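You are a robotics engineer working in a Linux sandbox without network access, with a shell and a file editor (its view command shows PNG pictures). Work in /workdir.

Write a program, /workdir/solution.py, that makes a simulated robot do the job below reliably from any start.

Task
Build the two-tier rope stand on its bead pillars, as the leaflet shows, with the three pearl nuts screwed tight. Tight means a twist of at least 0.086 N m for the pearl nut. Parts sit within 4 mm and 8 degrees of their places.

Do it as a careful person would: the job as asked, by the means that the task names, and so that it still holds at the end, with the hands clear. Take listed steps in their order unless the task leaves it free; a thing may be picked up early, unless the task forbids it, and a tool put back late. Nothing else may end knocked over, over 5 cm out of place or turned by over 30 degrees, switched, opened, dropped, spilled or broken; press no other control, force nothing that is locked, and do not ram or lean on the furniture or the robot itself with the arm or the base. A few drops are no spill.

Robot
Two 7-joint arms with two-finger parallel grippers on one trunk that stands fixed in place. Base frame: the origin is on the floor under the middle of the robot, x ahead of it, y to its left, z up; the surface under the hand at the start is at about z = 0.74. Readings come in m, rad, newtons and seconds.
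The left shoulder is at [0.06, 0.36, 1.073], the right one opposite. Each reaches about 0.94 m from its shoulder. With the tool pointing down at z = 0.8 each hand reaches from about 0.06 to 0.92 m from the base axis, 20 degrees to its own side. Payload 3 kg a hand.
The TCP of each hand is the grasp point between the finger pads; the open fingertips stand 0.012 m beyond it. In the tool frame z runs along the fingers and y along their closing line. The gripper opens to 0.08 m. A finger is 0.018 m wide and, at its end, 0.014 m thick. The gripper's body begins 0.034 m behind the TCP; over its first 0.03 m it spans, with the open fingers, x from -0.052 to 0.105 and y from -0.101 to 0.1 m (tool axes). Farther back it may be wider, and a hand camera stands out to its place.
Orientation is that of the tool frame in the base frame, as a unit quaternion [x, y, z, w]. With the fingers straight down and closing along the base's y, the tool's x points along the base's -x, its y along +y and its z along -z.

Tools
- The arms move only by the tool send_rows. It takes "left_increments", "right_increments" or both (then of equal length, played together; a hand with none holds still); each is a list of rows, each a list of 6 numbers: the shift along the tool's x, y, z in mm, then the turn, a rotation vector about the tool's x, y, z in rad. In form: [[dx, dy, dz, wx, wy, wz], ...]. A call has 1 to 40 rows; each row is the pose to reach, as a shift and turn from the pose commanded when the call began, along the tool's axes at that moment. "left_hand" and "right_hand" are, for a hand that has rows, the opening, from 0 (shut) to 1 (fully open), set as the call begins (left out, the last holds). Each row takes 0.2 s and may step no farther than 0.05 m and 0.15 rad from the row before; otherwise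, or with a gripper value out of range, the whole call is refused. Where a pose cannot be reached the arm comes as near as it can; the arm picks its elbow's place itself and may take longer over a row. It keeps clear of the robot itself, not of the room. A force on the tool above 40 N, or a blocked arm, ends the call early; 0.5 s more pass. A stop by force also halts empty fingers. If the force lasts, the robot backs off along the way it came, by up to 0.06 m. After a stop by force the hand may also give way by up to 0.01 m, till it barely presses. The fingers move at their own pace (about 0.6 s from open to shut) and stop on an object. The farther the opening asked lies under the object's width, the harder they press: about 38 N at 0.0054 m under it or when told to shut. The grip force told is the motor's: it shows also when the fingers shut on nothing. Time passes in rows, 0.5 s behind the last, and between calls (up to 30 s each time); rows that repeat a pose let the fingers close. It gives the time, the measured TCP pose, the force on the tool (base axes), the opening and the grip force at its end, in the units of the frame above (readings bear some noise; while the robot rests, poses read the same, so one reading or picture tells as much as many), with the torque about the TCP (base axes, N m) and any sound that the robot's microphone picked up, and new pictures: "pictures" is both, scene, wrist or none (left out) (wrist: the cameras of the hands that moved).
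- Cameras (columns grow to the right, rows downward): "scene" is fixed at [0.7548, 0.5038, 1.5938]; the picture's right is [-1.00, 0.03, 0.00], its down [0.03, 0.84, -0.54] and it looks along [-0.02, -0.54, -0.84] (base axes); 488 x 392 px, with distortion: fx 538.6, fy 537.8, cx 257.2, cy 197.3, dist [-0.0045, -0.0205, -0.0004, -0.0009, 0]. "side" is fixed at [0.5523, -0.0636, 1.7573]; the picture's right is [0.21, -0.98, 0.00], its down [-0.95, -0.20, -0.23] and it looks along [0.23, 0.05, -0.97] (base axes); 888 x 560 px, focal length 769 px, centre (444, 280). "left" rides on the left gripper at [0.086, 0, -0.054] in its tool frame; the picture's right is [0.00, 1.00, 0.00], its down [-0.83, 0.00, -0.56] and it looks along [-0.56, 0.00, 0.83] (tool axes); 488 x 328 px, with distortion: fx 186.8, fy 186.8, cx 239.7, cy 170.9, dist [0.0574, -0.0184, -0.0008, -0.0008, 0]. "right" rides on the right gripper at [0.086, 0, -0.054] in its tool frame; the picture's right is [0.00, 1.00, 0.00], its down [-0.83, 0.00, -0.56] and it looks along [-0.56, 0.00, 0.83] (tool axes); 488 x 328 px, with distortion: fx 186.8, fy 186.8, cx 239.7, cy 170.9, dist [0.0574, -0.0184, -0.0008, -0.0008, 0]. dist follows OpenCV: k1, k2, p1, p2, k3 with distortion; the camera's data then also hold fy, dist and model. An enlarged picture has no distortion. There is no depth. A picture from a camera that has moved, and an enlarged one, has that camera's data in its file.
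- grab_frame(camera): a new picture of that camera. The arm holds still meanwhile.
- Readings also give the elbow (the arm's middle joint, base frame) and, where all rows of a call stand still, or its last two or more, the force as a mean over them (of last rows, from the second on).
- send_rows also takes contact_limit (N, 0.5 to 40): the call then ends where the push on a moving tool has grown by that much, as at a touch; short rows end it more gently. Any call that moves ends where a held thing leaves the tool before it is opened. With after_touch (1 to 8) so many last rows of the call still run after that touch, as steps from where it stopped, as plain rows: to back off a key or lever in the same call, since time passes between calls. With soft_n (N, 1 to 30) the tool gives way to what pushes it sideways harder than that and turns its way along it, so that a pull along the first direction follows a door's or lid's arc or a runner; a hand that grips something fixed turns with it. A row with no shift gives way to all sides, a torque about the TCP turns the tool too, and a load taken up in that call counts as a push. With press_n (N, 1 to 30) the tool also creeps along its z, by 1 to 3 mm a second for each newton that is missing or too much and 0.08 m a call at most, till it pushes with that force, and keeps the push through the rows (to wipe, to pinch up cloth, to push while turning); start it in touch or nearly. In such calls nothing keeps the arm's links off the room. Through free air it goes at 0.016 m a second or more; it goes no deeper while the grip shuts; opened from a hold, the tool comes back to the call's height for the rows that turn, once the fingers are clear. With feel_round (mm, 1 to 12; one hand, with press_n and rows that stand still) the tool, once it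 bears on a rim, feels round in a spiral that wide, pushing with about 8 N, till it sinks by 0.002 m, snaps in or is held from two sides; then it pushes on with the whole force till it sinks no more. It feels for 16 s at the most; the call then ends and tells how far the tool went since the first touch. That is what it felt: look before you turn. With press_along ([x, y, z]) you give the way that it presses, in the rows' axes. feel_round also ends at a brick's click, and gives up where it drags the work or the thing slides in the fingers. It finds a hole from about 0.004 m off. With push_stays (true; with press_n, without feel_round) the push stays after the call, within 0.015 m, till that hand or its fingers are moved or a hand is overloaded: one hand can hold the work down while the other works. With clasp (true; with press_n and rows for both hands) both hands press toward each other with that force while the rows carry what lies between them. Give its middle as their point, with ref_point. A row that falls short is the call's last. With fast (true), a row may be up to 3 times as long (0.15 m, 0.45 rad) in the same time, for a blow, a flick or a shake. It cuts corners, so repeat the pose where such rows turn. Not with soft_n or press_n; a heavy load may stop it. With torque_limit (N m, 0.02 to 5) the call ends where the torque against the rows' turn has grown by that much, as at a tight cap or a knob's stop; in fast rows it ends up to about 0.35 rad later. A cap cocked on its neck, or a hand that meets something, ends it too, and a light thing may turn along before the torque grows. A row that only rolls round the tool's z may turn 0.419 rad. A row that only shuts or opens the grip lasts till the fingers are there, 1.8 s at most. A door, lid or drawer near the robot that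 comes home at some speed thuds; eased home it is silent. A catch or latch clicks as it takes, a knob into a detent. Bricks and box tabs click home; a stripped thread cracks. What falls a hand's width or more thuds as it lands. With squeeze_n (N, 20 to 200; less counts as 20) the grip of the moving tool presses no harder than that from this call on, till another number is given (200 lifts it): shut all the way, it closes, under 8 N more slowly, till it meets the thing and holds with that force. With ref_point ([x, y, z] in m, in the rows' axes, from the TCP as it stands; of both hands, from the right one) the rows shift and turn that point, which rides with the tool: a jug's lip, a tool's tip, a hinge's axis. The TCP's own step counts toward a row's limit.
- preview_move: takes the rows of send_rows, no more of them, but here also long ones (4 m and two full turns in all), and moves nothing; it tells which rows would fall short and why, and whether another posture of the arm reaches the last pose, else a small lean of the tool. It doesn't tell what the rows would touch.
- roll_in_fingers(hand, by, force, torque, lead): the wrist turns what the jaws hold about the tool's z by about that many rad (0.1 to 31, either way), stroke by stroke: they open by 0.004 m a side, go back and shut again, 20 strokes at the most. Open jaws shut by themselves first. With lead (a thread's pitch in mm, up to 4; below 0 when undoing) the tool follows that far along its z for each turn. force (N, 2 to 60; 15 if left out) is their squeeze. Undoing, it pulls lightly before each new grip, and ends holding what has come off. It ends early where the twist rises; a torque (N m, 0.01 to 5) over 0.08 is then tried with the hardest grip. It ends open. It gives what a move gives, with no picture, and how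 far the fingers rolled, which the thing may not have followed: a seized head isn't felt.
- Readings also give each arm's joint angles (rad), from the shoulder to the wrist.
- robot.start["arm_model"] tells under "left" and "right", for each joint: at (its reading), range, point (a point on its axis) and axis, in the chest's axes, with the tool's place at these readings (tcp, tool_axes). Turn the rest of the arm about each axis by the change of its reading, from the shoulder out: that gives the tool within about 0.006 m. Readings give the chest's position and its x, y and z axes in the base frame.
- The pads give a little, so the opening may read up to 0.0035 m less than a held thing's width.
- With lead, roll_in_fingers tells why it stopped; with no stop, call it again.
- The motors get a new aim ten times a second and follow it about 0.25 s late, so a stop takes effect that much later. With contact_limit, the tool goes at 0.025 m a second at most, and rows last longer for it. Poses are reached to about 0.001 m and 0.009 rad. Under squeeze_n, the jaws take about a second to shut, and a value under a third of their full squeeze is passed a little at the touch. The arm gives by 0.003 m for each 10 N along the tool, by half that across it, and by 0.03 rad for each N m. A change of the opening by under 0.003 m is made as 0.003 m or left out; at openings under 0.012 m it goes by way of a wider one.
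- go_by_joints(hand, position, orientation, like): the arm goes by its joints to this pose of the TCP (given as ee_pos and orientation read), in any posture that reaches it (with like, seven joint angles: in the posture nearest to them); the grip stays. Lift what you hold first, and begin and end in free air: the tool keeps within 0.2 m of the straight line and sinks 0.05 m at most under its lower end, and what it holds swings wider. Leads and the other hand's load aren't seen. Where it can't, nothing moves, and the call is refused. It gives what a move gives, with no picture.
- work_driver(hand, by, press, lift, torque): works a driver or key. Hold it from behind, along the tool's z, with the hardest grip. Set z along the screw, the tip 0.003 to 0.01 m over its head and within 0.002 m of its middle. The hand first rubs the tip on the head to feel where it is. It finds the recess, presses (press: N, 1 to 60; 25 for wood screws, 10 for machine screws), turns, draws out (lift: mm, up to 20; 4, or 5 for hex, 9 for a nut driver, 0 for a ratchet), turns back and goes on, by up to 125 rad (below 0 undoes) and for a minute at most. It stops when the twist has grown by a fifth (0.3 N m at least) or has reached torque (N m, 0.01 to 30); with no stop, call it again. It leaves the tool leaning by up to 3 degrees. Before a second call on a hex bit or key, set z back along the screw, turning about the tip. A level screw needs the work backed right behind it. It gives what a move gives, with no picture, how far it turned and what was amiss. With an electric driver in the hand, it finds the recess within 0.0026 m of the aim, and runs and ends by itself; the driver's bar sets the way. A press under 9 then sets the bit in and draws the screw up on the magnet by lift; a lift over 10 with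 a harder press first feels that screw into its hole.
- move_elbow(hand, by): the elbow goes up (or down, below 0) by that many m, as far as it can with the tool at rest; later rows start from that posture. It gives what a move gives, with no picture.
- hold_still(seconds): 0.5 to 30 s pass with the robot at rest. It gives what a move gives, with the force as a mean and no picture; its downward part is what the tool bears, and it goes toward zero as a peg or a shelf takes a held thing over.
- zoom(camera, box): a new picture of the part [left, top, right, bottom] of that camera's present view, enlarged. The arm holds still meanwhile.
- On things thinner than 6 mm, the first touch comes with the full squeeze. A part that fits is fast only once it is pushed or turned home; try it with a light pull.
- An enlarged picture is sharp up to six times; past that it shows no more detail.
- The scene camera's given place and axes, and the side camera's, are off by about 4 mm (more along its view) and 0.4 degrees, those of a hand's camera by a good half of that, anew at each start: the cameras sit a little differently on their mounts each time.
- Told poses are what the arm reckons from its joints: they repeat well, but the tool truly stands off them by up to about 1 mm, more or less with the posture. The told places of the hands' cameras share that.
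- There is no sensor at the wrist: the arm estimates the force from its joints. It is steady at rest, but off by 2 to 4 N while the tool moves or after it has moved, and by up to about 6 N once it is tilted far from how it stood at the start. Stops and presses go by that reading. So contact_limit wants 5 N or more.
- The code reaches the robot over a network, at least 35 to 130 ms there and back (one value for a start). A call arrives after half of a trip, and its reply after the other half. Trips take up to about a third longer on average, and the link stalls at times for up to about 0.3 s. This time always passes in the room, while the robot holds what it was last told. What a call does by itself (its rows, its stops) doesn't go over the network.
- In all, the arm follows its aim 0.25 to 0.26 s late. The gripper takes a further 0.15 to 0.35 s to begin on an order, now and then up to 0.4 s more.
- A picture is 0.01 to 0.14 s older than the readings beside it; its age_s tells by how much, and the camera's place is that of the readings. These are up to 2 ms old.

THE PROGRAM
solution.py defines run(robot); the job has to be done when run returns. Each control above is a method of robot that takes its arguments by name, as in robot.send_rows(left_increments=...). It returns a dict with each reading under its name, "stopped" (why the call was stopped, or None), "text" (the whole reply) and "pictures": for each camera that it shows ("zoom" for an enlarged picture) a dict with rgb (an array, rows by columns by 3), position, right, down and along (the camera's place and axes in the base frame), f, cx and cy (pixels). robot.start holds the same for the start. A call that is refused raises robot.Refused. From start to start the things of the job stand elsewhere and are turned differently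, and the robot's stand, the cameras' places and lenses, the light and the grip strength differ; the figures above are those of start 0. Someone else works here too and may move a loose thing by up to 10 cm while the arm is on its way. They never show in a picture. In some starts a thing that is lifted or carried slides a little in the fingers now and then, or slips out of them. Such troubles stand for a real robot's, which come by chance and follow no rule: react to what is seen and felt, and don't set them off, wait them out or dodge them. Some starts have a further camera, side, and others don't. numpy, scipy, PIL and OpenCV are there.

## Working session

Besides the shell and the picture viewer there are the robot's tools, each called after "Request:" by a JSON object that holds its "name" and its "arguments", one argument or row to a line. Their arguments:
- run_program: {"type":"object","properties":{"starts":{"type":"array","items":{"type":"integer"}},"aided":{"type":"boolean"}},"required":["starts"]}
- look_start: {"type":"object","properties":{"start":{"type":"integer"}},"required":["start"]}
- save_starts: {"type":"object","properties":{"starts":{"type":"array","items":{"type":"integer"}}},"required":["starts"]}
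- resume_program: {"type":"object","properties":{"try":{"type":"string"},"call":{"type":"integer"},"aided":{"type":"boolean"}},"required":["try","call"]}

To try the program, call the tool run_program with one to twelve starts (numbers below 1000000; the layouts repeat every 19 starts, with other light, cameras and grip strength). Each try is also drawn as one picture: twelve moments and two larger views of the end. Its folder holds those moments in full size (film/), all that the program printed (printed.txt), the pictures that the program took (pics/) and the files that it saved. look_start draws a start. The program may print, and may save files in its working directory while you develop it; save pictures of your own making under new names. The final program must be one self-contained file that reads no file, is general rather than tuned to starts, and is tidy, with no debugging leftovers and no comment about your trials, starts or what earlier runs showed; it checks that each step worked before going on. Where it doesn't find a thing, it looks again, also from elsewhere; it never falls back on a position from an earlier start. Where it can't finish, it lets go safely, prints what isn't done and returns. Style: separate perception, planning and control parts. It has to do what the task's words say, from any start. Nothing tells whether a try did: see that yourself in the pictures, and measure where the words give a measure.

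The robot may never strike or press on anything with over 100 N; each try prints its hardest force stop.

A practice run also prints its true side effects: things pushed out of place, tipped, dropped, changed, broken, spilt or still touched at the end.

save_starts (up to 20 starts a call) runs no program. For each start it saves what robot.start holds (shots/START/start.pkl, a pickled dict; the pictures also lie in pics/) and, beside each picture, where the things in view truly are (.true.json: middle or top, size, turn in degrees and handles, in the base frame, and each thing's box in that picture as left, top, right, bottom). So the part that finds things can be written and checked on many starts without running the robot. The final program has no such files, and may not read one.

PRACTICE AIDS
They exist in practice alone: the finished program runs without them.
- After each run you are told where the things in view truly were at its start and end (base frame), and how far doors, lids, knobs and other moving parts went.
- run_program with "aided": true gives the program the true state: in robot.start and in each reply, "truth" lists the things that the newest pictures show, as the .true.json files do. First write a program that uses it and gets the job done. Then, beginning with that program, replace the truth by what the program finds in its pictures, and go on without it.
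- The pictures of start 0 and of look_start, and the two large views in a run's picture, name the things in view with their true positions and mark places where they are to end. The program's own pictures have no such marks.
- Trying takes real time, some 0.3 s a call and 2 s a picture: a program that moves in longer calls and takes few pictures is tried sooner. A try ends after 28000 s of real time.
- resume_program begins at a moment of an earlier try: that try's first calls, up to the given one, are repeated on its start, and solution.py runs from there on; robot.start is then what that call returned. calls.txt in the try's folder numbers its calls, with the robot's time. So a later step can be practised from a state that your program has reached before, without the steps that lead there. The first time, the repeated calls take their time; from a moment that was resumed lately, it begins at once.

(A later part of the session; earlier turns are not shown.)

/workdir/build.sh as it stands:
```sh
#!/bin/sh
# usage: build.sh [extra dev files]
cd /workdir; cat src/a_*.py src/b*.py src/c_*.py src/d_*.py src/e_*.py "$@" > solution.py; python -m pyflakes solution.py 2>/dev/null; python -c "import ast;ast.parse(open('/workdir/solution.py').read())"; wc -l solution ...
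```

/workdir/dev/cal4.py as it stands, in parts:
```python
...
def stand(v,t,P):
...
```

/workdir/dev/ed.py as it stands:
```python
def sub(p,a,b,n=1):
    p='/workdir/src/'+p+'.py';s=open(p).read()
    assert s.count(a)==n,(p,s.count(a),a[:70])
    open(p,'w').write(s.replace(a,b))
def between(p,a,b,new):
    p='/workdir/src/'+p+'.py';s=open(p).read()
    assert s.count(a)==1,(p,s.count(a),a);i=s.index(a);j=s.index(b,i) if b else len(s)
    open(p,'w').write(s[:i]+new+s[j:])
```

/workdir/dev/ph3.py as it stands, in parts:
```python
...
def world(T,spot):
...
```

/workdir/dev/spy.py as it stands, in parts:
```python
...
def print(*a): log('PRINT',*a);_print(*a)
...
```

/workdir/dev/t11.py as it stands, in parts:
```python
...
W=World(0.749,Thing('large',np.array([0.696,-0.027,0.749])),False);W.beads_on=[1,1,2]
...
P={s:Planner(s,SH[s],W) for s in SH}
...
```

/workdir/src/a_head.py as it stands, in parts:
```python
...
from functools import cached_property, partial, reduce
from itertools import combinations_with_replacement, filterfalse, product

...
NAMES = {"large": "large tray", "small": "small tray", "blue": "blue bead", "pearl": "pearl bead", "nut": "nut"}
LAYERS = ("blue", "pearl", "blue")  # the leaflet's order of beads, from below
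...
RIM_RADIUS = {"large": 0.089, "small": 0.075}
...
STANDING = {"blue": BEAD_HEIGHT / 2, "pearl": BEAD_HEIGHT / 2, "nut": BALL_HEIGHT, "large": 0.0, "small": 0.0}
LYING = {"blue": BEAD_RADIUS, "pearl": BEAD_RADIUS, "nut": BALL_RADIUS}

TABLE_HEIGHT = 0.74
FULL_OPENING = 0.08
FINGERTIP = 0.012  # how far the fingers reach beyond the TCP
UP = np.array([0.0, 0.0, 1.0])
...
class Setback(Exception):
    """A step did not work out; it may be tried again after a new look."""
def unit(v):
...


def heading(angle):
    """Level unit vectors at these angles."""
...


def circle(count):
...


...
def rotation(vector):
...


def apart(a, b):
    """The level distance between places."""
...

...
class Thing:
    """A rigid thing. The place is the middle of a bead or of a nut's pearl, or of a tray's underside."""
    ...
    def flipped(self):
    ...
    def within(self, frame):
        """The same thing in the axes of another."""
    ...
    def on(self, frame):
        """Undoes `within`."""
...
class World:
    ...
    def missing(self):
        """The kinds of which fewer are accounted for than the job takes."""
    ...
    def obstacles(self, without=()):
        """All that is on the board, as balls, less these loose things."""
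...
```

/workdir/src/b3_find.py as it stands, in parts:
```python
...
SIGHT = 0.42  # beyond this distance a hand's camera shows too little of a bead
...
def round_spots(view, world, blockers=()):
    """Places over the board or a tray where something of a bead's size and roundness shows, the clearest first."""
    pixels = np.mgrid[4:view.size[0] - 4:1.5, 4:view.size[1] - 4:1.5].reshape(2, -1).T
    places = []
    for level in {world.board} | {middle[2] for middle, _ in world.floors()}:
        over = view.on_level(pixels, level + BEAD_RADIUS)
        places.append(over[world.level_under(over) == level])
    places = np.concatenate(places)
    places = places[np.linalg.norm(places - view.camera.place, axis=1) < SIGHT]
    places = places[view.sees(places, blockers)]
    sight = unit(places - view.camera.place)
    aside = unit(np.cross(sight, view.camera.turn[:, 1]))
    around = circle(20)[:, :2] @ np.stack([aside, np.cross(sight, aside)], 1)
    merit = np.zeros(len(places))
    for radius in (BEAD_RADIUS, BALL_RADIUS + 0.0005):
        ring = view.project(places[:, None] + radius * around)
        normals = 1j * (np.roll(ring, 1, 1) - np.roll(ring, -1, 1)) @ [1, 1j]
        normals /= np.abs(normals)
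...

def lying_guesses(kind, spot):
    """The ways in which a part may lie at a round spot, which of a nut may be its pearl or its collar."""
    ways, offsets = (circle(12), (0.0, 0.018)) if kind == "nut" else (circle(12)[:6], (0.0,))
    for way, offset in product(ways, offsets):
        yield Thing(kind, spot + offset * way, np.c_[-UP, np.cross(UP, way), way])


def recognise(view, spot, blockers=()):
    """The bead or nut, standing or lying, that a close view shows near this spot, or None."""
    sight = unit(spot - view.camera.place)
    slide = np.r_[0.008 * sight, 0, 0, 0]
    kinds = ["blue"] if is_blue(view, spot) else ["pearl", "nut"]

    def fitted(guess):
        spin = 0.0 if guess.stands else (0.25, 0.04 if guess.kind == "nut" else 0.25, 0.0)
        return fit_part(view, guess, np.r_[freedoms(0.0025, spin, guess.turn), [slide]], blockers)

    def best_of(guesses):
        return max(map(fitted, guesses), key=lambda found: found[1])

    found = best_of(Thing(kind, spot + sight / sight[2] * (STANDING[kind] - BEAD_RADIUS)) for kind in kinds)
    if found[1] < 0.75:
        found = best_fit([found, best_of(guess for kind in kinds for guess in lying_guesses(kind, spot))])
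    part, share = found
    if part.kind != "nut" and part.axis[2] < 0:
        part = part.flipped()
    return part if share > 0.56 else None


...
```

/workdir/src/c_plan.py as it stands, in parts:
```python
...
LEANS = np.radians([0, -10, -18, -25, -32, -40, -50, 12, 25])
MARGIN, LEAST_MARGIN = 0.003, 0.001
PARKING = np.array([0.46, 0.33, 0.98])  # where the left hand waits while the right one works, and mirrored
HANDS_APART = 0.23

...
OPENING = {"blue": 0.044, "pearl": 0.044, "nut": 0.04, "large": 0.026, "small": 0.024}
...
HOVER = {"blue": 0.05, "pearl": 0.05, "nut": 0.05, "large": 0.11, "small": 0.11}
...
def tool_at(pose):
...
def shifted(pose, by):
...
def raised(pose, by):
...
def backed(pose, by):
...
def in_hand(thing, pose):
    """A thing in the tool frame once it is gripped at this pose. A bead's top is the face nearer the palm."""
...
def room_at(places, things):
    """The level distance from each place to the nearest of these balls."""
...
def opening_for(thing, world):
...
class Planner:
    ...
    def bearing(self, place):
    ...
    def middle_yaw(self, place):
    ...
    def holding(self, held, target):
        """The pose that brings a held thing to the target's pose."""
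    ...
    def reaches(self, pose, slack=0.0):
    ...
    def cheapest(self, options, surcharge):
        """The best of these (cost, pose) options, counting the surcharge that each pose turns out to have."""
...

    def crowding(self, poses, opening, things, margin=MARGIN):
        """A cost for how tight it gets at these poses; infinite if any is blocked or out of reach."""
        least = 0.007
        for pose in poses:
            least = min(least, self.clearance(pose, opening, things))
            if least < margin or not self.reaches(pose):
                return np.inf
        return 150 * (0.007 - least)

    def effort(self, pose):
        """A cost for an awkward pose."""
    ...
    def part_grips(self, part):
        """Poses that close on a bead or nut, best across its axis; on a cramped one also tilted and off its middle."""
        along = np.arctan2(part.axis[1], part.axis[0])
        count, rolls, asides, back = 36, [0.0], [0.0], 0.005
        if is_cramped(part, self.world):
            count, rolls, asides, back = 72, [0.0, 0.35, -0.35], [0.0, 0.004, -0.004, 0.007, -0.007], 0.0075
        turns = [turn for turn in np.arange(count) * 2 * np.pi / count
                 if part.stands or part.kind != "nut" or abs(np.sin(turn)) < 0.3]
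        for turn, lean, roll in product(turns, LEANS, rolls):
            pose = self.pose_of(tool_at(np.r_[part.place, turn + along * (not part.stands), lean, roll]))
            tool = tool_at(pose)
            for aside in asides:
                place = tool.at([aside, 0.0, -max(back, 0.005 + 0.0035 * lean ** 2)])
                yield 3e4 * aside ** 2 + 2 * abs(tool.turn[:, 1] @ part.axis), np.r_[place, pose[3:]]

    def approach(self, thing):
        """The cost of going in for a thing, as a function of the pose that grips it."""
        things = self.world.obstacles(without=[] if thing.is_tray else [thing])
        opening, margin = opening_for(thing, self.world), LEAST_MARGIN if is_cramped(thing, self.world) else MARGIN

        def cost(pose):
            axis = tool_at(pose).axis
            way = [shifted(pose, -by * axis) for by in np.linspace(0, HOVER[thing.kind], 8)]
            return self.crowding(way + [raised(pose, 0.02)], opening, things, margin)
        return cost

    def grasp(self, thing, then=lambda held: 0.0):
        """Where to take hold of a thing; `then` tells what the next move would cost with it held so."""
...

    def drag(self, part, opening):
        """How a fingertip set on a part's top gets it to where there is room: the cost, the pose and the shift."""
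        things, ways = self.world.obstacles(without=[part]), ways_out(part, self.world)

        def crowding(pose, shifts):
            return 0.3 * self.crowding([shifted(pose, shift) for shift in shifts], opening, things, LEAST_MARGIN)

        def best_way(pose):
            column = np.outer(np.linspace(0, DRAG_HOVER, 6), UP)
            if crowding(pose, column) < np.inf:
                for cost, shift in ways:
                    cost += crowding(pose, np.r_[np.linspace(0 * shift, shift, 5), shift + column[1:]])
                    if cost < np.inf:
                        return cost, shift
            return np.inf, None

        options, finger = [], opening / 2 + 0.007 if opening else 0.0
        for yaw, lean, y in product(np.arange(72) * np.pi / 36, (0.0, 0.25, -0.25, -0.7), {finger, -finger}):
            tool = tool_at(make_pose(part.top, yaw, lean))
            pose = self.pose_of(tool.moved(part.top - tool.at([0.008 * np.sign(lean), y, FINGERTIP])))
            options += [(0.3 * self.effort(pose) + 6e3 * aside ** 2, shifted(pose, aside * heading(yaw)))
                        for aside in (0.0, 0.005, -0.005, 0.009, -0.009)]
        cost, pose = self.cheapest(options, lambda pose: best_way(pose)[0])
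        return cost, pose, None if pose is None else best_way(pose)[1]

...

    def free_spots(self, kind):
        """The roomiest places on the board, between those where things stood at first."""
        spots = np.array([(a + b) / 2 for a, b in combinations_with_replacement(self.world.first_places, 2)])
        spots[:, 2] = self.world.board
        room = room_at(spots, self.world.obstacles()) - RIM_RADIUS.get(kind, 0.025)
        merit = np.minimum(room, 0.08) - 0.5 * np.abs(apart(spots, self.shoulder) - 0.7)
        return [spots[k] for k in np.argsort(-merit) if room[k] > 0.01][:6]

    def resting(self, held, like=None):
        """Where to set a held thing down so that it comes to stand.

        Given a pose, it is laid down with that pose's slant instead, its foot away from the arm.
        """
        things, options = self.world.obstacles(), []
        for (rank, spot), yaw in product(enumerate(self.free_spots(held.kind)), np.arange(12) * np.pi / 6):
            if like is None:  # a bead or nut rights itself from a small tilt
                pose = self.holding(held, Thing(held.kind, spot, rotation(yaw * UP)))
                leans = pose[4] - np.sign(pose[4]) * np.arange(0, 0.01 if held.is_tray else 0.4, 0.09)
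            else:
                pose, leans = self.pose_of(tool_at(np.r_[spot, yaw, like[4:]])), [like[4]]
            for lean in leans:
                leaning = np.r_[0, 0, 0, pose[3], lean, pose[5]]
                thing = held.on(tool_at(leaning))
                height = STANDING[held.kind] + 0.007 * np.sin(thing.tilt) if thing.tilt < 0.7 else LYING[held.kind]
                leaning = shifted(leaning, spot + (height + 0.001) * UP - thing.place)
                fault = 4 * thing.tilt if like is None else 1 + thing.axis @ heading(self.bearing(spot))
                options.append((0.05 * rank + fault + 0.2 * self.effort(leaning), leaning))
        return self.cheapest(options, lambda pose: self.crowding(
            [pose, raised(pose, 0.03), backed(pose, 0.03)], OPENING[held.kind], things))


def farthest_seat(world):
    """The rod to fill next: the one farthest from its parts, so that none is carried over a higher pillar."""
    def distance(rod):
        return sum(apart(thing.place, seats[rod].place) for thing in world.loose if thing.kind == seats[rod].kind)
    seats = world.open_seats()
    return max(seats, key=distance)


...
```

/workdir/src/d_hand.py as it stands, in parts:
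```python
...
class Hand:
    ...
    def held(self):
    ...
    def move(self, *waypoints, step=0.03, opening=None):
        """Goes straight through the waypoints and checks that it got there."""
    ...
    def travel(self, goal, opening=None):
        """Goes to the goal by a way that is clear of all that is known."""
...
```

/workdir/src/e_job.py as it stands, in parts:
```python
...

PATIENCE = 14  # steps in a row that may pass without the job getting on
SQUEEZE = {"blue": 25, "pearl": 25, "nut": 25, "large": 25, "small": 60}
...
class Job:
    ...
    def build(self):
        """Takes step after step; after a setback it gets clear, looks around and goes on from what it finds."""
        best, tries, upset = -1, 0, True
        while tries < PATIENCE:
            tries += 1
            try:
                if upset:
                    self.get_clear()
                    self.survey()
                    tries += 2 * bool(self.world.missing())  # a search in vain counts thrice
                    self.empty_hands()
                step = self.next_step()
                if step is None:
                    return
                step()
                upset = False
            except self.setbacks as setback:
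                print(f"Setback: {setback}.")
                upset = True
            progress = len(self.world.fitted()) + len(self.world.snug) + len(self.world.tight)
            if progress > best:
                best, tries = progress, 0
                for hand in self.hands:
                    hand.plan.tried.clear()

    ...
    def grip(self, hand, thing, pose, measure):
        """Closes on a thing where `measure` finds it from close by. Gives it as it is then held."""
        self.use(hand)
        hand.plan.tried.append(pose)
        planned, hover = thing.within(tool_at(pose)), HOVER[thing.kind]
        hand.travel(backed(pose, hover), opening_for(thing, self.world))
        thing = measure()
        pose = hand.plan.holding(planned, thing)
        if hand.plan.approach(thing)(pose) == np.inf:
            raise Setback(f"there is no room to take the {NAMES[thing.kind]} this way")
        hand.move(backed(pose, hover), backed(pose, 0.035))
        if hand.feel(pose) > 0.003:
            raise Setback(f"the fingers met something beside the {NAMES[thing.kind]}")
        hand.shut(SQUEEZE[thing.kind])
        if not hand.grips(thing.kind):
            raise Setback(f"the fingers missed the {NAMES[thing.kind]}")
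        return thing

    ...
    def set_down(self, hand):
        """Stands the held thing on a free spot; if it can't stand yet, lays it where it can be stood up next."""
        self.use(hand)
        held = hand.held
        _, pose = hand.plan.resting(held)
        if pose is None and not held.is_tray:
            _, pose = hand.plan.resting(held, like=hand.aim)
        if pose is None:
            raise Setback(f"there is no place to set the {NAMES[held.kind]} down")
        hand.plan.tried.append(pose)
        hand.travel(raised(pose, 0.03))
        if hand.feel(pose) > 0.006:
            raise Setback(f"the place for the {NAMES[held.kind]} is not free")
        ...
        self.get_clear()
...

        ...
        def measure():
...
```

```bash
cd /workdir && cat > tmp/p3.py <<'E'
import sys;sys.path.insert(0,'dev')
from ed import *
between('b3_find','def lying_guesses(kind, spot):','def recognise(','''def lying_guesses(kind, spot):
    """The ways in which a part may lie at a round spot: a bead at any tilt, a nut with its pearl or its collar there."""
    tilts = [(np.pi / 2, circle(6 * 2)[:6]), (1.0, circle(10)), (0.5, circle(6))]
    if kind == "nut":
        tilts = [(np.pi / 2, circle(12))]
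    for (tilt, ways), offset in product(tilts, (0.0, 0.018) if kind == "nut" else (0.0,)):
        for way in ways:
            axis = np.cos(tilt) * UP + np.sin(tilt) * way
            yield Thing(kind, spot + offset * way, np.c_[np.cross(np.cross(UP, way), axis), np.cross(UP, way), axis])


'''.replace('''    tilts = [(np.pi / 2, circle(6 * 2)[:6]), (1.0, circle(10)), (0.5, circle(6))]
    if kind == "nut":
        tilts = [(np.pi / 2, circle(12))]
    for (tilt, ways), offset in product(tilts, (0.0, 0.018) if kind == "nut" else (0.0,)):
        for way in ways:
            axis = np.cos(tilt) * UP + np.sin(tilt) * way
            yield Thing(kind, spot + offset * way, np.c_[np.cross(np.cross(UP, way), axis), np.cross(UP, way), axis])
''','''    axes = [*circle(12)[:6], *unit(circle(10) + 0.65 * UP), *unit(circle(6) + 1.8 * UP)]
    for axis, offset in product(circle(12), (0.0, 0.018)) if kind == "nut" else product(axes, (0.0,)):
        across = unit(np.cross(UP, axis))
        yield Thing(kind, spot + offset * axis, np.c_[np.cross(across, axis), across, axis])
'''))
sub('b3_find','''    places = places[np.linalg.norm(places - view.camera.place, axis=1) < SIGHT]
''','''    places = places[(np.linalg.norm(places - view.camera.place, axis=1) < SIGHT) & (places[:, 0] > TABLE_EDGE)]
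''')
sub('a_head','''TABLE_HEIGHT = 0.74
''','''TABLE_HEIGHT, TABLE_EDGE = 0.74, 0.54  # the table begins about under the hands' first place
''')
sub('a_head','combinations_with_replacement, filterfalse','combinations, filterfalse')
sub('c_plan','''MARGIN, LEAST_MARGIN = 0.003, 0.001
''','''MARGIN, LEAST_MARGIN = 0.003, 0.001
RIGHTING = 0.4  # from up to this tilt a bead or nut comes to stand by itself
''')
sub('c_plan','[0.0, 0.004, -0.004, 0.007, -0.007], 0.0075','[0.0, 0.004, -0.004], 0.0075')
sub('c_plan','''things, margin=MARGIN):
        """A cost for how''','''things, margin=MARGIN, slack=0.0):
        """A cost for how''')
sub('c_plan','''            if least < margin or not self.reaches(pose):''','''            if least < margin - slack or not self.reaches(pose, 2 * slack):''')
sub('c_plan','''    def approach(self, thing):''','''    def approach(self, thing, slack=0.0):''')
sub('c_plan','''opening, things, margin)
        return cost''','''opening, things, margin, slack)
        return cost''')
sub('c_plan','''    def drag(self, part, opening):''','''    def amended(self, pose, expected, found):
        """A grasp made good for where the thing is found to be, or None. A bead is round enough to be turned in it."""
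        poses = [self.holding(expected.within(tool_at(pose)), found)]
        poses += [shifted(pose, found.place - expected.place)] if found.kind in LAYERS else []
        approach = self.approach(found, slack=0.002)
        return next((pose for pose in poses if approach(pose) < np.inf), None)

    def drag(self, part, opening):''')
between('c_plan','    def free_spots(self, kind):','def farthest_seat(world):','''    def free_spots(self, kind):
        """The roomiest places in easy reach on the board, between those where things stood at first."""
        spots = np.concatenate([np.linspace(a, b, 5) for a, b in combinations(self.world.first_places, 2)]) * [1, 1, 0]
        spots = np.unique(np.round(spots / 0.025), axis=0) * 0.025 + self.world.board * UP
        room = room_at(spots, self.world.obstacles()) - RIM_RADIUS.get(kind, 0.025)
        merit = np.minimum(room, 0.08) - 10 * (apart(spots, self.shoulder) - 0.7) ** 2
        return [spots[k] for k in np.argsort(-merit) if room[k] > 0.008][:10]

    def resting(self, held, like=None):
        """Where to set a held thing down so that it comes to stand, or a bead at least so that it is less tilted.

        Given a pose, it is laid down with that pose's slant instead, its foot away from the arm.
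        """
        lean, roll = self.holding(held, Thing(held.kind, self.parking))[4:]
        slants = [(lean - np.sign(lean) * by, roll) for by in np.arange(0, 0.01 if held.is_tray else RIGHTING, 0.09)]
        slants += [(lean, 0.0) for lean in LEANS] if held.kind in LAYERS else []
        things, spots, options = self.world.obstacles(), self.free_spots(held.kind), []
        for turn, slant in product(np.arange(-5, 6) * np.pi / 6, slants if like is None else [like[4:]]):
            pose = np.r_[0, 0, 0, self.middle_yaw(self.world.stand.place) + turn, slant]
            thing = held.on(tool_at(pose))
            tilt = min(thing.tilt, np.pi - thing.tilt) if held.kind in LAYERS else thing.tilt
            height = STANDING[held.kind] + 0.007 * np.sin(tilt) if tilt < RIGHTING else LYING[held.kind]
            for rank, spot in enumerate(spots):
                there = shifted(pose, spot + (height + 0.001) * UP - thing.place)
                fault = 4 * tilt + (tilt > RIGHTING) if like is None else 1 + thing.axis @ heading(self.bearing(spot))
                options.append((0.03 * rank + fault + 0.2 * self.effort(there), there))
        return self.cheapest(options, lambda pose: self.crowding(
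            [pose, raised(pose, 0.03), backed(pose, 0.03)], OPENING[held.kind], things))


''')
between('e_job','''        planned, hover = thing.within''','''        hand.move(backed(pose, hover), backed(pose, 0.035))''','''        expected, hover = thing, HOVER[thing.kind]
        hand.travel(backed(pose, hover), opening_for(thing, self.world))
        thing = measure()
        pose = hand.plan.amended(pose, expected, thing)
        if pose is None:
            raise Setback(f"there is no room to take the {NAMES[thing.kind]} this way")
''')
sub('e_job','PATIENCE = 14','PATIENCE = 25')
sub('e_job','tries += 2 * bool(self.world.missing())  # a search in vain counts thrice','tries += 4 * bool(self.world.missing())  # a search in vain counts five times')
sub('e_job','''"""Stands the held thing on a free spot; if it can't stand yet, lays it where it can be stood up next."""''','''"""Stands the held thing on a free spot; if it can't stand yet, lays it so that it can be stood up next."""''')
E
python3 tmp/p3.py && sed -n '/^def lying_guesses/,/^def recognise/p' src/b3_find.py && cat >> dev/t11.py <<'E'
print('--- stepwise righting from a cramped right-side place')
def asked(h): return abs(h.axis[1])>0.05
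for place,az in (([0.746,-0.175],10),([0.746,-0.175],100),([0.78,-0.13],60),([0.76,0.15],40),([0.76,0.15],130)):
    b=Thing('pearl',np.array([*place,0.7644]),rotation(np.pi/2*heading(np.radians(az))))
    for step in range(4):
        W.loose.append(b);t=time.time()
        c,pose,p=min([(*p.grasp(b,lambda h:np.inf if asked(h) else p.resting(h)[0]),p) for p in P.values()],key=lambda r:r[0])
        W.loose.remove(b)
        if pose is None: print('none');break
        h=in_hand(b,pose);c2,r=p.resting(h);b=h.on(tool_at(r));b=b.flipped() if b.axis[2]<0 else b
        print(place,az,step,'LR'[p is P['right']],'grip',np.degrees(pose[3:]).round(),'down',r[:2],np.degrees(r[3:]).round(),'tilt %.0f'%np.degrees(b.tilt),'%.0fs'%(time.time()-t))
        if b.tilt<RIGHTING: break
E
export OMP_NUM_THREADS=1 OPENBLAS_NUM_THREADS=1; (timeout 570 python3 dev/t12.py lie,nut > tmp/o1.txt 2>&1 & timeout 570 python3 dev/t11.py > tmp/o2.txt 2>&1; wait); cat tmp/o1.txt; cut -c1-200 tmp/o2.txt
```

```text
def lying_guesses(kind, spot):
    """The ways in which a part may lie at a round spot: a bead at any tilt, a nut with its pearl or its collar there."""
    axes = [*circle(12)[:6], *unit(circle(10) + 0.65 * UP), *unit(circle(6) + 1.8 * UP)]
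    for axis, offset in product(circle(12), (0.0, 0.018)) if kind == "nut" else product(axes, (0.0,)):
        across = unit(np.cross(UP, axis))
        yield Thing(kind, spot + offset * axis, np.c_[np.cross(across, axis), across, axis])


def recognise(view, spot, blockers=()):
Counter({'lie': 106, 'none': 99, 'stand': 86, 'nut': 40})
lie 106 found 106 wrong kind 0 tilt err>8: 11 >20: 5 pos err med/90% [1.3 2.9] s each 1.67
 bad [(106, 51, 30), (263, 90, -33), (267, 90, -34), (268, 90, -33), (299, 21, 42)] missed []
nut 40 found 40 wrong kind 0 tilt err>8: 1 >20: 1 pos err med/90% [3.8 4.9] s each 0.41
src/c_plan.py:320: UserWarning: Gimbal lock detected. Setting third angle to zero since it is not possible to uniquely determine all angles.
  lean, roll = self.holding(held, Thing(held.kind, self.parking))[4:]
[[ 0.75  -0.175  0.749]
 [ 0.725 -0.325  0.749]
 [ 0.775 -0.125  0.749]
 [ 0.8   -0.125  0.749]
 [ 0.8   -0.15   0.749]
 [ 0.8   -0.1    0.749]
 [ 0.825 -0.125  0.749]
 [ 0.825 -0.15   0.749]
 [ 0.725  0.1    0.749]
 [ 0.725  0.125  0.749]] [0.0359 0.0337 0.0338 0.0508 0.0386 0.035  0.062  0.037  0.0382 0.0627]
0 [ 0.7071  0.7071 -0.    ] (np.float64(6.004266583214319), array([ 0.7508, -0.1766,  0.7736, -1.3154, -0.6981,  0.    ])) (np.float64(0.04049575940360536), array([ 0.7219, -0.3275,  0.7728,  0.779 , 
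30 [ 0.9659  0.2588 -0.    ] (np.float64(5.212111828170322), array([ 0.7508, -0.1766,  0.7736, -1.3154, -0.6981,  0.    ])) (np.float64(0.034177617722668474), array([ 0.7211, -0.3256,  0.7728,  0.2554
60 [ 0.9659 -0.2588 -0.    ] (np.float64(5.212111828170322), array([ 0.7508, -0.1766,  0.7736, -1.3154, -0.6981,  0.    ])) (np.float64(0.044415511506877975), array([ 0.7463, -0.1735,  0.7728, -0.2682
90 [ 0.7071 -0.7071 -0.    ] (np.float64(6.00426658321432), array([ 0.7508, -0.1766,  0.7736, -1.3154, -0.6981,  0.    ])) (np.float64(0.0410453272020295), array([ 0.7463, -0.1735,  0.7728, -0.2682,  
120 [ 0.2588 -0.9659 -0.    ] (np.float64(7.089817429074753), array([ 0.7506, -0.1754,  0.7738, -1.3154, -0.5585,  0.    ])) (np.float64(0.04767372825079308), array([ 0.7475, -0.1719,  0.7728, -0.7918
150 [-0.2588 -0.9659 -0.    ] (np.float64(7.089817429074753), array([ 0.7506, -0.1754,  0.7738, -1.3154, -0.5585,  0.    ])) (np.float64(0.05436993342288615), array([ 0.7494, -0.1711,  0.7728, -1.3154
--- stepwise righting from a cramped right-side place
[0.746, -0.175] 10 0 R grip [100.  12.   0.] down [ 0.7507 -0.1776] [-75. -32.   0.] tilt 46 4s
[0.746, -0.175] 10 1 R grip [105. -18.  -0.] down [ 0.7506 -0.1772] [105.  25.   0.] tilt 3 3s
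none
[0.78, -0.13] 60 0 R grip [-30.  -0.   0.] down [ 0.7507 -0.1776] [-75. -32.   0.] tilt 58 2s
[0.78, -0.13] 60 1 R grip [105. -18.   0.] down [ 0.7506 -0.1772] [105.  25.   0.] tilt 15 4s
[0.76, 0.15] 40 0 L grip [-50.  25.   0.] down [0.7265 0.1794] [ 72. -55.  -0.] tilt 10 2s
[0.76, 0.15] 130 0 L grip [-140.   12.    0.] down [0.7264 0.1791] [ 72. -57.   0.] tilt 21 4s
```

```bash
cd /workdir && python3 - <<'E'
import sys;sys.path.insert(0,'dev')
from ed import *
sub('b3_find','''    """The ways in which a part may lie at a round spot: a bead at any tilt, a nut with its pearl or its collar there."""
    axes = [*circle(12)[:6], *unit(circle(10) + 0.65 * UP), *unit(circle(6) + 1.8 * UP)]
    for axis, offset in product(circle(12), (0.0, 0.018)) if kind == "nut" else product(axes, (0.0,)):
''','''    """The ways in which a part may lie at a round spot: a bead at any tilt, a nut with its pearl or collar there."""
    axes, offsets = circle(12), (0.0, 0.018)
    if kind != "nut":
        axes, offsets = unit(np.r_[axes[:6], circle(10) + 0.65 * UP, circle(6) + 1.8 * UP]), (0.0,)
    for axis, offset in product(axes, offsets):
''')
E
./build.sh && python3 dev/lint.py; ./build.sh dev/spy.py dev/inj2.py; mkdir -p old/src_032 && cp src/* old/src_032/
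```

```text
1895 solution.py
unused top {'run'}
unused local grasp {'held'}
1981 solution.py
```

Request:
{"name": "run_program", "arguments": {
  "starts": [159,160,161,162,163,164,165,166],
  "aided": true
}}

```text
start 159: the program ran to its end; ended at 886 s after 483 calls; force stops 0; side effects: none; picture: runs/032_start159/film.png
truly, at the start (base frame, m): large rope tray middle [0.8, -0.05, 0.801], turned -90.0 degrees; small rope tray middle [0.82, -0.265, 0.76], turned -90.0 degrees; pillar bead middle [0.865, 0.11, 0.762], turned -90.0 degrees; pillar bead middle [0.795, 0.18, 0.762], turned -90.0 degrees; pillar bead middle [0.725, 0.25, 0.762], turned -90.0 degrees; pillar pearl middle [0.795, 0.11, 0.762], turned -90.0 degrees; pillar pearl middle [0.725, 0.18, 0.762], turned -90.0 degrees; pillar pearl middle [0.865, 0.25, 0.762], turned -90.0 degrees; pillar bead middle [0.725, 0.11, 0.762], turned -90.0 degrees; pillar bead middle [0.865, 0.18, 0.762], turned -90.0 degrees; pillar bead middle [0.795, 0.25, 0.762], turned -90.0 degrees; pearl nut middle [0.685, -0.2, 0.767], turned -90.0 degrees; pearl nut middle [0.685, -0.275, 0.767], turned -90.0 degrees; pearl nut middle [0.685, -0.35, 0.767], turned -90.0 degrees; brown work board middle [0.755, -0.05, 0.744], turned -90.0 degrees
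truly, at the end (base frame, m): large rope tray middle [0.696, -0.026, 0.801], turned -89.0 degrees; small rope tray middle [0.82, -0.265, 0.76], turned -90.0 degrees; pillar bead middle [0.673, 0.011, 0.824], turned -90.0 degrees; pillar bead middle [0.739, -0.026, 0.772], turned -88.0 degrees; pillar bead middle [0.675, -0.065, 0.772], turned -80.0 degrees; pillar pearl middle [0.673, 0.011, 0.798], turned -88.0 degrees; pillar pearl middle [0.674, -0.064, 0.798], turned -99.0 degrees; pillar pearl middle [0.739, -0.026, 0.798], turned -88.0 degrees; pillar bead middle [0.675, -0.064, 0.824], turned 82.0 degrees; pillar bead middle [0.74, -0.025, 0.824], turned 28.0 degrees; pillar bead middle [0.673, 0.012, 0.772], turned -68.0 degrees; pearl nut middle [0.685, -0.2, 0.767], turned -90.0 degrees; pearl nut middle [0.685, -0.275, 0.767], turned -90.0 degrees; pearl nut middle [0.685, -0.35, 0.767], turned -90.0 degrees
Setback: the blue bead is not where it was.
Setback: let go on purpose.
Setback: the blue bead slipped out of the fingers.
Setback: the pearl bead slipped out of the fingers.
Setback: let go on purpose.
Setback: let go on purpose.
Not done: 1 small tray not put on, 3 nut(s) not screwed tight.

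start 160: the program ran to its end; ended at 1011 s after 542 calls; force stops 0; side effects: none; picture: runs/032_start160/film.png
truly, at the start (base frame, m): large rope tray middle [0.8, -0.05, 0.801], turned -90.0 degrees; small rope tray middle [0.82, -0.265, 0.76], turned -90.0 degrees; pillar bead middle [0.865, 0.11, 0.762], turned -90.0 degrees; pillar bead middle [0.795, 0.18, 0.762], turned -90.0 degrees; pillar bead middle [0.725, 0.25, 0.762], turned -90.0 degrees; pillar pearl middle [0.795, 0.11, 0.762], turned -90.0 degrees; pillar pearl middle [0.725, 0.18, 0.762], turned -90.0 degrees; pillar pearl middle [0.865, 0.25, 0.762], turned -90.0 degrees; pillar bead middle [0.725, 0.11, 0.762], turned -90.0 degrees; pillar bead middle [0.865, 0.18, 0.762], turned -90.0 degrees; pillar bead middle [0.795, 0.25, 0.762], turned -90.0 degrees; pearl nut middle [0.685, -0.2, 0.767], turned -90.0 degrees; pearl nut middle [0.685, -0.275, 0.767], turned -90.0 degrees; pearl nut middle [0.685, -0.35, 0.767], turned -90.0 degrees; brown work board middle [0.755, -0.05, 0.744], turned -90.0 degrees
truly, at the end (base frame, m): large rope tray middle [0.698, -0.027, 0.801], turned -90.0 degrees; small rope tray middle [0.82, -0.265, 0.76], turned -90.0 degrees; pillar bead middle [0.676, 0.01, 0.824], turned -3.0 degrees; pillar bead middle [0.676, -0.065, 0.824], turned -150.0 degrees; pillar bead middle [0.676, -0.065, 0.772], turned -89.0 degrees; pillar pearl middle [0.677, 0.011, 0.798], turned -90.0 degrees; pillar pearl middle [0.677, -0.065, 0.798], turned -89.0 degrees; pillar pearl middle [0.742, -0.027, 0.798], turned 150.0 degrees; pillar bead middle [0.676, 0.011, 0.772], turned -90.0 degrees; pillar bead middle [0.742, -0.027, 0.772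], turned -89.0 degrees; pillar bead middle [0.742, -0.027, 0.824], turned -45.0 degrees; pearl nut middle [0.685, -0.2, 0.767], turned -90.0 degrees; pearl nut middle [0.685, -0.275, 0.767], turned -90.0 degrees; pearl nut middle [0.685, -0.35, 0.767], turned -90.0 degrees
Setback: let go on purpose.
Setback: the finger did not get onto the blue bead.
Setback: let go on purpose.
Setback: let go on purpose.
Setback: let go on purpose.
Not done: 1 small tray not put on, 3 nut(s) not screwed tight.

start 161: the program ran to its end; ended at 1007 s after 549 calls; force stops 0; side effects: none; picture: runs/032_start161/film.png
truly, at the start (base frame, m): large rope tray middle [0.795, -0.053, 0.801], turned -89.0 degrees; small rope tray middle [0.819, -0.267, 0.76], turned -89.0 degrees; pillar bead middle [0.857, 0.108, 0.762], turned -89.0 degrees; pillar bead middle [0.786, 0.177, 0.762], turned -89.0 degrees; pillar bead middle [0.715, 0.246, 0.762], turned -89.0 degrees; pillar pearl middle [0.787, 0.107, 0.762], turned -89.0 degrees; pillar pearl middle [0.716, 0.176, 0.762], turned -89.0 degrees; pillar pearl middle [0.855, 0.248, 0.762], turned -89.0 degrees; pillar bead middle [0.717, 0.106, 0.762], turned -89.0 degrees; pillar bead middle [0.856, 0.178, 0.762], turned -89.0 degrees; pillar bead middle [0.785, 0.247, 0.762], turned -89.0 degrees; pearl nut middle [0.683, -0.205, 0.767], turned -89.0 degrees; pearl nut middle [0.684, -0.28, 0.767], turned -89.0 degrees; pearl nut middle [0.686, -0.355, 0.767], turned -89.0 degrees; brown work board middle [0.75, -0.054, 0.744], turned -89.0 degrees
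truly, at the end (base frame, m): large rope tray middle [0.695, -0.024, 0.801], turned -90.0 degrees; small rope tray middle [0.819, -0.267, 0.76], turned -89.0 degrees; pillar bead middle [0.739, -0.023, 0.824], turned 89.0 degrees; pillar bead middle [0.673, 0.015, 0.824], turned 86.0 degrees; pillar bead middle [0.674, -0.062, 0.772], turned -108.0 degrees; pillar pearl middle [0.738, -0.024, 0.798], turned 169.0 degrees; pillar pearl middle [0.673, -0.061, 0.798], turned -113.0 degrees; pillar pearl middle [0.673, 0.015, 0.798], turned 160.0 degrees; pillar bead middle [0.672, 0.014, 0.772], turned -90.0 degrees; pillar bead middle [0.674, -0.062, 0.824], turned -110.0 degrees; pillar bead middle [0.739, -0.024, 0.772], turned -90.0 degrees; pearl nut middle [0.683, -0.205, 0.767], turned -89.0 degrees; pearl nut middle [0.684, -0.28, 0.767], turned -89.0 degrees; pearl nut middle [0.686, -0.355, 0.767], turned -89.0 degrees
Setback: let go on purpose.
Setback: let go on purpose.
Setback: let go on purpose.
Setback: the blue bead is not where it was.
Setback: let go on purpose.
Not done: 1 small tray not put on, 3 nut(s) not screwed tight.

start 162: the program ran to its end; ended at 992 s after 562 calls; force stops 0; side effects: none; picture: runs/032_start162/film.png
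truly, at the start (base frame, m): large rope tray middle [0.798, -0.056, 0.801], turned -90.0 degrees; small rope tray middle [0.817, -0.271, 0.76], turned -90.0 degrees; pillar bead middle [0.863, 0.104, 0.762], turned -90.0 degrees; pillar bead middle [0.793, 0.174, 0.762], turned -90.0 degrees; pillar bead middle [0.723, 0.244, 0.762], turned -90.0 degrees; pillar pearl middle [0.793, 0.104, 0.762], turned -90.0 degrees; pillar pearl middle [0.723, 0.174, 0.762], turned -90.0 degrees; pillar pearl middle [0.863, 0.244, 0.762], turned -90.0 degrees; pillar bead middle [0.723, 0.104, 0.762], turned -90.0 degrees; pillar bead middle [0.863, 0.174, 0.762], turned -90.0 degrees; pillar bead middle [0.793, 0.244, 0.762], turned -90.0 degrees; pearl nut middle [0.682, -0.206, 0.767], turned -90.0 degrees; pearl nut middle [0.682, -0.281, 0.767], turned -90.0 degrees; pearl nut middle [0.682, -0.356, 0.767], turned -90.0 degrees; brown work board middle [0.753, -0.056, 0.744], turned -90.0 degrees
truly, at the end (base frame, m): large rope tray middle [0.692, -0.033, 0.801], turned -89.0 degrees; small rope tray middle [0.817, -0.271, 0.76], turned -90.0 degrees; pillar bead middle [0.669, 0.005, 0.824], turned 34.0 degrees; pillar bead middle [0.736, -0.033, 0.772], turned -118.0 degrees; pillar bead middle [0.736, -0.032, 0.824], turned 86.0 degrees; pillar pearl middle [0.669, 0.005, 0.798], turned -89.0 degrees; pillar pearl middle [0.67, -0.07, 0.798], turned -90.0 degrees; pillar pearl middle [0.736, -0.033, 0.798], turned 39.0 degrees; pillar bead middle [0.67, 0.005, 0.772], turned -90.0 degrees; pillar bead middle [0.67, -0.07, 0.824], turned -90.0 degrees; pillar bead middle [0.67, -0.071, 0.772], turned -89.0 degrees; pearl nut middle [0.682, -0.206, 0.767],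 turned -90.0 degrees; pearl nut middle [0.682, -0.281, 0.767], turned -90.0 degrees; pearl nut middle [0.682, -0.356, 0.767], turned -90.0 degrees
Setback: let go on purpose.
Setback: let go on purpose.
Setback: let go on purpose.
Setback: let go on purpose.
Not done: 1 small tray not put on, 3 nut(s) not screwed tight.

start 163: the program ran to its end; ended at 1264 s after 677 calls; force stops 0; side effects: none; picture: runs/032_start163/film.png
truly, at the start (base frame, m): large rope tray middle [0.8, -0.05, 0.801], turned -90.0 degrees; small rope tray middle [0.82, -0.265, 0.76], turned -90.0 degrees; pillar bead middle [0.865, 0.11, 0.762], turned -90.0 degrees; pillar bead middle [0.795, 0.18, 0.762], turned -90.0 degrees; pillar bead middle [0.725, 0.25, 0.762], turned -90.0 degrees; pillar pearl middle [0.795, 0.11, 0.762], turned -90.0 degrees; pillar pearl middle [0.725, 0.18, 0.762], turned -90.0 degrees; pillar pearl middle [0.865, 0.25, 0.762], turned -90.0 degrees; pillar bead middle [0.725, 0.11, 0.762], turned -90.0 degrees; pillar bead middle [0.865, 0.18, 0.762], turned -90.0 degrees; pillar bead middle [0.795, 0.25, 0.762], turned -90.0 degrees; pearl nut middle [0.685, -0.2, 0.767], turned -90.0 degrees; pearl nut middle [0.685, -0.275, 0.767], turned -90.0 degrees; pearl nut middle [0.685, -0.35, 0.767], turned -90.0 degrees; brown work board middle [0.755, -0.05, 0.744], turned -90.0 degrees
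truly, at the end (base frame, m): large rope tray middle [0.69, -0.042, 0.801], turned -86.0 degrees; small rope tray middle [0.82, -0.265, 0.76], turned -90.0 degrees; pillar bead middle [0.733, -0.038, 0.824], turned 58.0 degrees; pillar bead middle [0.664, -0.006, 0.824], turned -95.0 degrees; pillar bead middle [0.67, -0.081, 0.772], turned -89.0 degrees; pillar pearl middle [0.664, -0.006, 0.798], turned -90.0 degrees; pillar pearl middle [0.67, -0.081, 0.798], turned -122.0 degrees; pillar pearl middle [0.733, -0.038, 0.798], turned -89.0 degrees; pillar bead middle [0.733, -0.038, 0.772], turned -106.0 degrees; pillar bead middle [0.67, -0.082, 0.824], turned -90.0 degrees; pillar bead middle [0.665, -0.007, 0.772], turned -86.0 degrees; pearl nut middle [0.685, -0.2, 0.767], turned -90.0 degrees; pearl nut middle [0.685, -0.275, 0.767], turned -90.0 degrees; pearl nut middle [0.685, -0.35, 0.767], turned -90.0 degrees
Setback: the blue bead is not where it was.
Setback: let go on purpose.
Setback: the fingers met something beside the pearl bead.
Setback: the fingers met something beside the pearl bead.
Setback: the fingers met something beside the pearl bead.
Setback: the fingers met something beside the pearl bead.
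Setback: the fingers met something beside the pearl bead.
Setback: the fingers met something beside the pearl bead.
Setback: the fingers met something beside the pearl bead.
Setback: the fingers met something beside the pearl bead.
Setback: let go on purpose.
Setback: let go on purpose.
Setback: let go on purpose.
Not done: 1 small tray not put on, 3 nut(s) not screwed tight.

start 164: the program ran to its end; ended at 1102 s after 602 calls; force stops 1, the hardest at 40 N; side effects: none; picture: runs/032_start164/film.png
truly, at the start (base frame, m): large rope tray middle [0.785, -0.05, 0.801], turned -90.0 degrees; small rope tray middle [0.805, -0.265, 0.76], turned -90.0 degrees; pillar bead middle [0.85, 0.11, 0.762], turned -90.0 degrees; pillar bead middle [0.78, 0.18, 0.762], turned -90.0 degrees; pillar bead middle [0.71, 0.25, 0.762], turned -90.0 degrees; pillar pearl middle [0.78, 0.11, 0.762], turned -90.0 degrees; pillar pearl middle [0.71, 0.18, 0.762], turned -90.0 degrees; pillar pearl middle [0.85, 0.25, 0.762], turned -90.0 degrees; pillar bead middle [0.71, 0.11, 0.762], turned -90.0 degrees; pillar bead middle [0.85, 0.18, 0.762], turned -90.0 degrees; pillar bead middle [0.78, 0.25, 0.762], turned -90.0 degrees; pearl nut middle [0.67, -0.2, 0.767], turned -90.0 degrees; pearl nut middle [0.67, -0.275, 0.767], turned -90.0 degrees; pearl nut middle [0.67, -0.35, 0.767], turned -90.0 degrees; brown work board middle [0.74, -0.05, 0.744], turned -90.0 degrees
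truly, at the end (base frame, m): large rope tray middle [0.696, -0.028, 0.801], turned -90.0 degrees; small rope tray middle [0.805, -0.265, 0.76], turned -90.0 degrees; pillar bead middle [0.675, 0.01, 0.824], turned -51.0 degrees; pillar bead middle [0.674, 0.01, 0.772], turned -107.0 degrees; pillar bead middle [0.673, -0.066, 0.772], turned -153.0 degrees; pillar pearl middle [0.741, -0.028, 0.798], turned -88.0 degrees; pillar pearl middle [0.674, -0.066, 0.798], turned 172.0 degrees; pillar pearl middle [0.675, 0.01, 0.798], turned -108.0 degrees; pillar bead middle [0.74, -0.028, 0.824], turned -49.0 degrees; pillar bead middle [0.674, -0.066, 0.824], turned -89.0 degrees; pillar bead middle [0.739, -0.028, 0.772], turned -90.0 degrees; pearl nut middle [0.613, -0.221, 0.767], turned -86.0 degrees; pearl nut middle [0.67, -0.275, 0.767], turned -90.0 degrees; pearl nut middle [0.67, -0.35, 0.767], turned -90.0 degrees
Setback: let go on purpose.
Setback: let go on purpose.
Setback: let go on purpose.
Setback: let go on purpose.
Setback: the fingers met something beside the blue bead.
Not done: 1 small tray not put on, 3 nut(s) not screwed tight.

start 165: the program ran to its end; ended at 708 s after 447 calls; force stops 0; side effects: none; picture: runs/032_start165/film.png
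truly, at the start (base frame, m): large rope tray middle [0.8, -0.05, 0.801], turned -90.0 degrees; small rope tray middle [0.82, -0.265, 0.76], turned -90.0 degrees; pillar bead middle [0.865, 0.11, 0.762], turned -90.0 degrees; pillar bead middle [0.795, 0.18, 0.762], turned -90.0 degrees; pillar bead middle [0.725, 0.25, 0.762], turned -90.0 degrees; pillar pearl middle [0.795, 0.11, 0.762], turned -90.0 degrees; pillar pearl middle [0.725, 0.18, 0.762], turned -90.0 degrees; pillar pearl middle [0.865, 0.25, 0.762], turned -90.0 degrees; pillar bead middle [0.725, 0.11, 0.762], turned -90.0 degrees; pillar bead middle [0.865, 0.18, 0.762], turned -90.0 degrees; pillar bead middle [0.795, 0.25, 0.762], turned -90.0 degrees; pearl nut middle [0.685, -0.2, 0.767], turned -90.0 degrees; pearl nut middle [0.685, -0.275, 0.767], turned -90.0 degrees; pearl nut middle [0.685, -0.35, 0.767], turned -90.0 degrees; brown work board middle [0.755, -0.05, 0.744], turned -90.0 degrees
truly, at the end (base frame, m): large rope tray middle [0.696, -0.027, 0.801], turned -91.0 degrees; small rope tray middle [0.82, -0.265, 0.76], turned -90.0 degrees; pillar bead middle [0.675, 0.011, 0.824], turned -90.0 degrees; pillar bead middle [0.675, 0.011, 0.772], turned -86.0 degrees; pillar bead middle [0.674, -0.065, 0.772], turned -74.0 degrees; pillar pearl middle [0.675, 0.012, 0.798], turned 174.0 degrees; pillar pearl middle [0.674, -0.065, 0.798], turned -69.0 degrees; pillar pearl middle [0.74, -0.028, 0.798], turned -89.0 degrees; pillar bead middle [0.741, -0.028, 0.824], turned -90.0 degrees; pillar bead middle [0.673, -0.065, 0.824], turned -90.0 degrees; pillar bead middle [0.74, -0.028, 0.772], turned -90.0 degrees; pearl nut middle [0.685, -0.2, 0.767], turned -90.0 degrees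; pearl nut middle [0.685, -0.275, 0.767], turned -90.0 degrees; pearl nut middle [0.685, -0.35, 0.767], turned -90.0 degrees
Setback: the blue bead slipped out of the fingers.
Setback: the blue bead slipped out of the fingers.
Setback: let go on purpose.
Setback: let go on purpose.
Setback: let go on purpose.
Not done: 1 small tray not put on, 3 nut(s) not screwed tight.

start 166: the program ran to its end; ended at 1071 s after 599 calls; force stops 0; side effects: none; picture: runs/032_start166/film.png
truly, at the start (base frame, m): large rope tray middle [0.788, -0.051, 0.801], turned -90.0 degrees; small rope tray middle [0.807, -0.266, 0.76], turned -90.0 degrees; pillar bead middle [0.854, 0.109, 0.762], turned -90.0 degrees; pillar bead middle [0.785, 0.179, 0.762], turned -90.0 degrees; pillar bead middle [0.715, 0.25, 0.762], turned -90.0 degrees; pillar pearl middle [0.784, 0.109, 0.762], turned -90.0 degrees; pillar pearl middle [0.715, 0.18, 0.762], turned -90.0 degrees; pillar pearl middle [0.855, 0.249, 0.762], turned -90.0 degrees; pillar bead middle [0.714, 0.11, 0.762], turned -90.0 degrees; pillar bead middle [0.855, 0.179, 0.762], turned -90.0 degrees; pillar bead middle [0.785, 0.249, 0.762], turned -90.0 degrees; pearl nut middle [0.672, -0.2, 0.767], turned -90.0 degrees; pearl nut middle [0.672, -0.275, 0.767], turned -90.0 degrees; pearl nut middle [0.672, -0.35, 0.767], turned -90.0 degrees; brown work board middle [0.743, -0.05, 0.744], turned -90.0 degrees
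truly, at the end (base frame, m): large rope tray middle [0.694, -0.027, 0.801], turned -90.0 degrees; small rope tray middle [0.807, -0.266, 0.76], turned -90.0 degrees; pillar bead middle [0.672, -0.065, 0.824], turned -105.0 degrees; pillar bead middle [0.673, 0.011, 0.772], turned -87.0 degrees; pillar bead middle [0.673, -0.066, 0.772], turned 73.0 degrees; pillar pearl middle [0.672, -0.066, 0.798], turned -65.0 degrees; pillar pearl middle [0.739, -0.027, 0.798], turned 155.0 degrees; pillar pearl middle [0.672, 0.01, 0.798], turned 140.0 degrees; pillar bead middle [0.673, 0.011, 0.824], turned -45.0 degrees; pillar bead middle [0.739, -0.027, 0.824], turned -150.0 degrees; pillar bead middle [0.738, -0.028, 0.772], turned -90.0 degrees; pearl nut middle [0.672, -0.2, 0.767], turned -90.0 degrees; pearl nut middle [0.672, -0.275, 0.767], turned -90.0 degrees; pearl nut middle [0.672, -0.35, 0.767], turned -90.0 degrees
Setback: let go on purpose.
Setback: let go on purpose.
Setback: the pearl bead slipped out of the fingers.
Setback: let go on purpose.
Setback: the pearl bead slipped out of the fingers.
Setback: no pearl bead is to be seen.
Setback: let go on purpose.
Setback: the blue bead slipped out of the fingers.
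Setback: the blue bead slipped out of the fingers.
Not done: 1 small tray not put on, 3 nut(s) not screwed tight.
```

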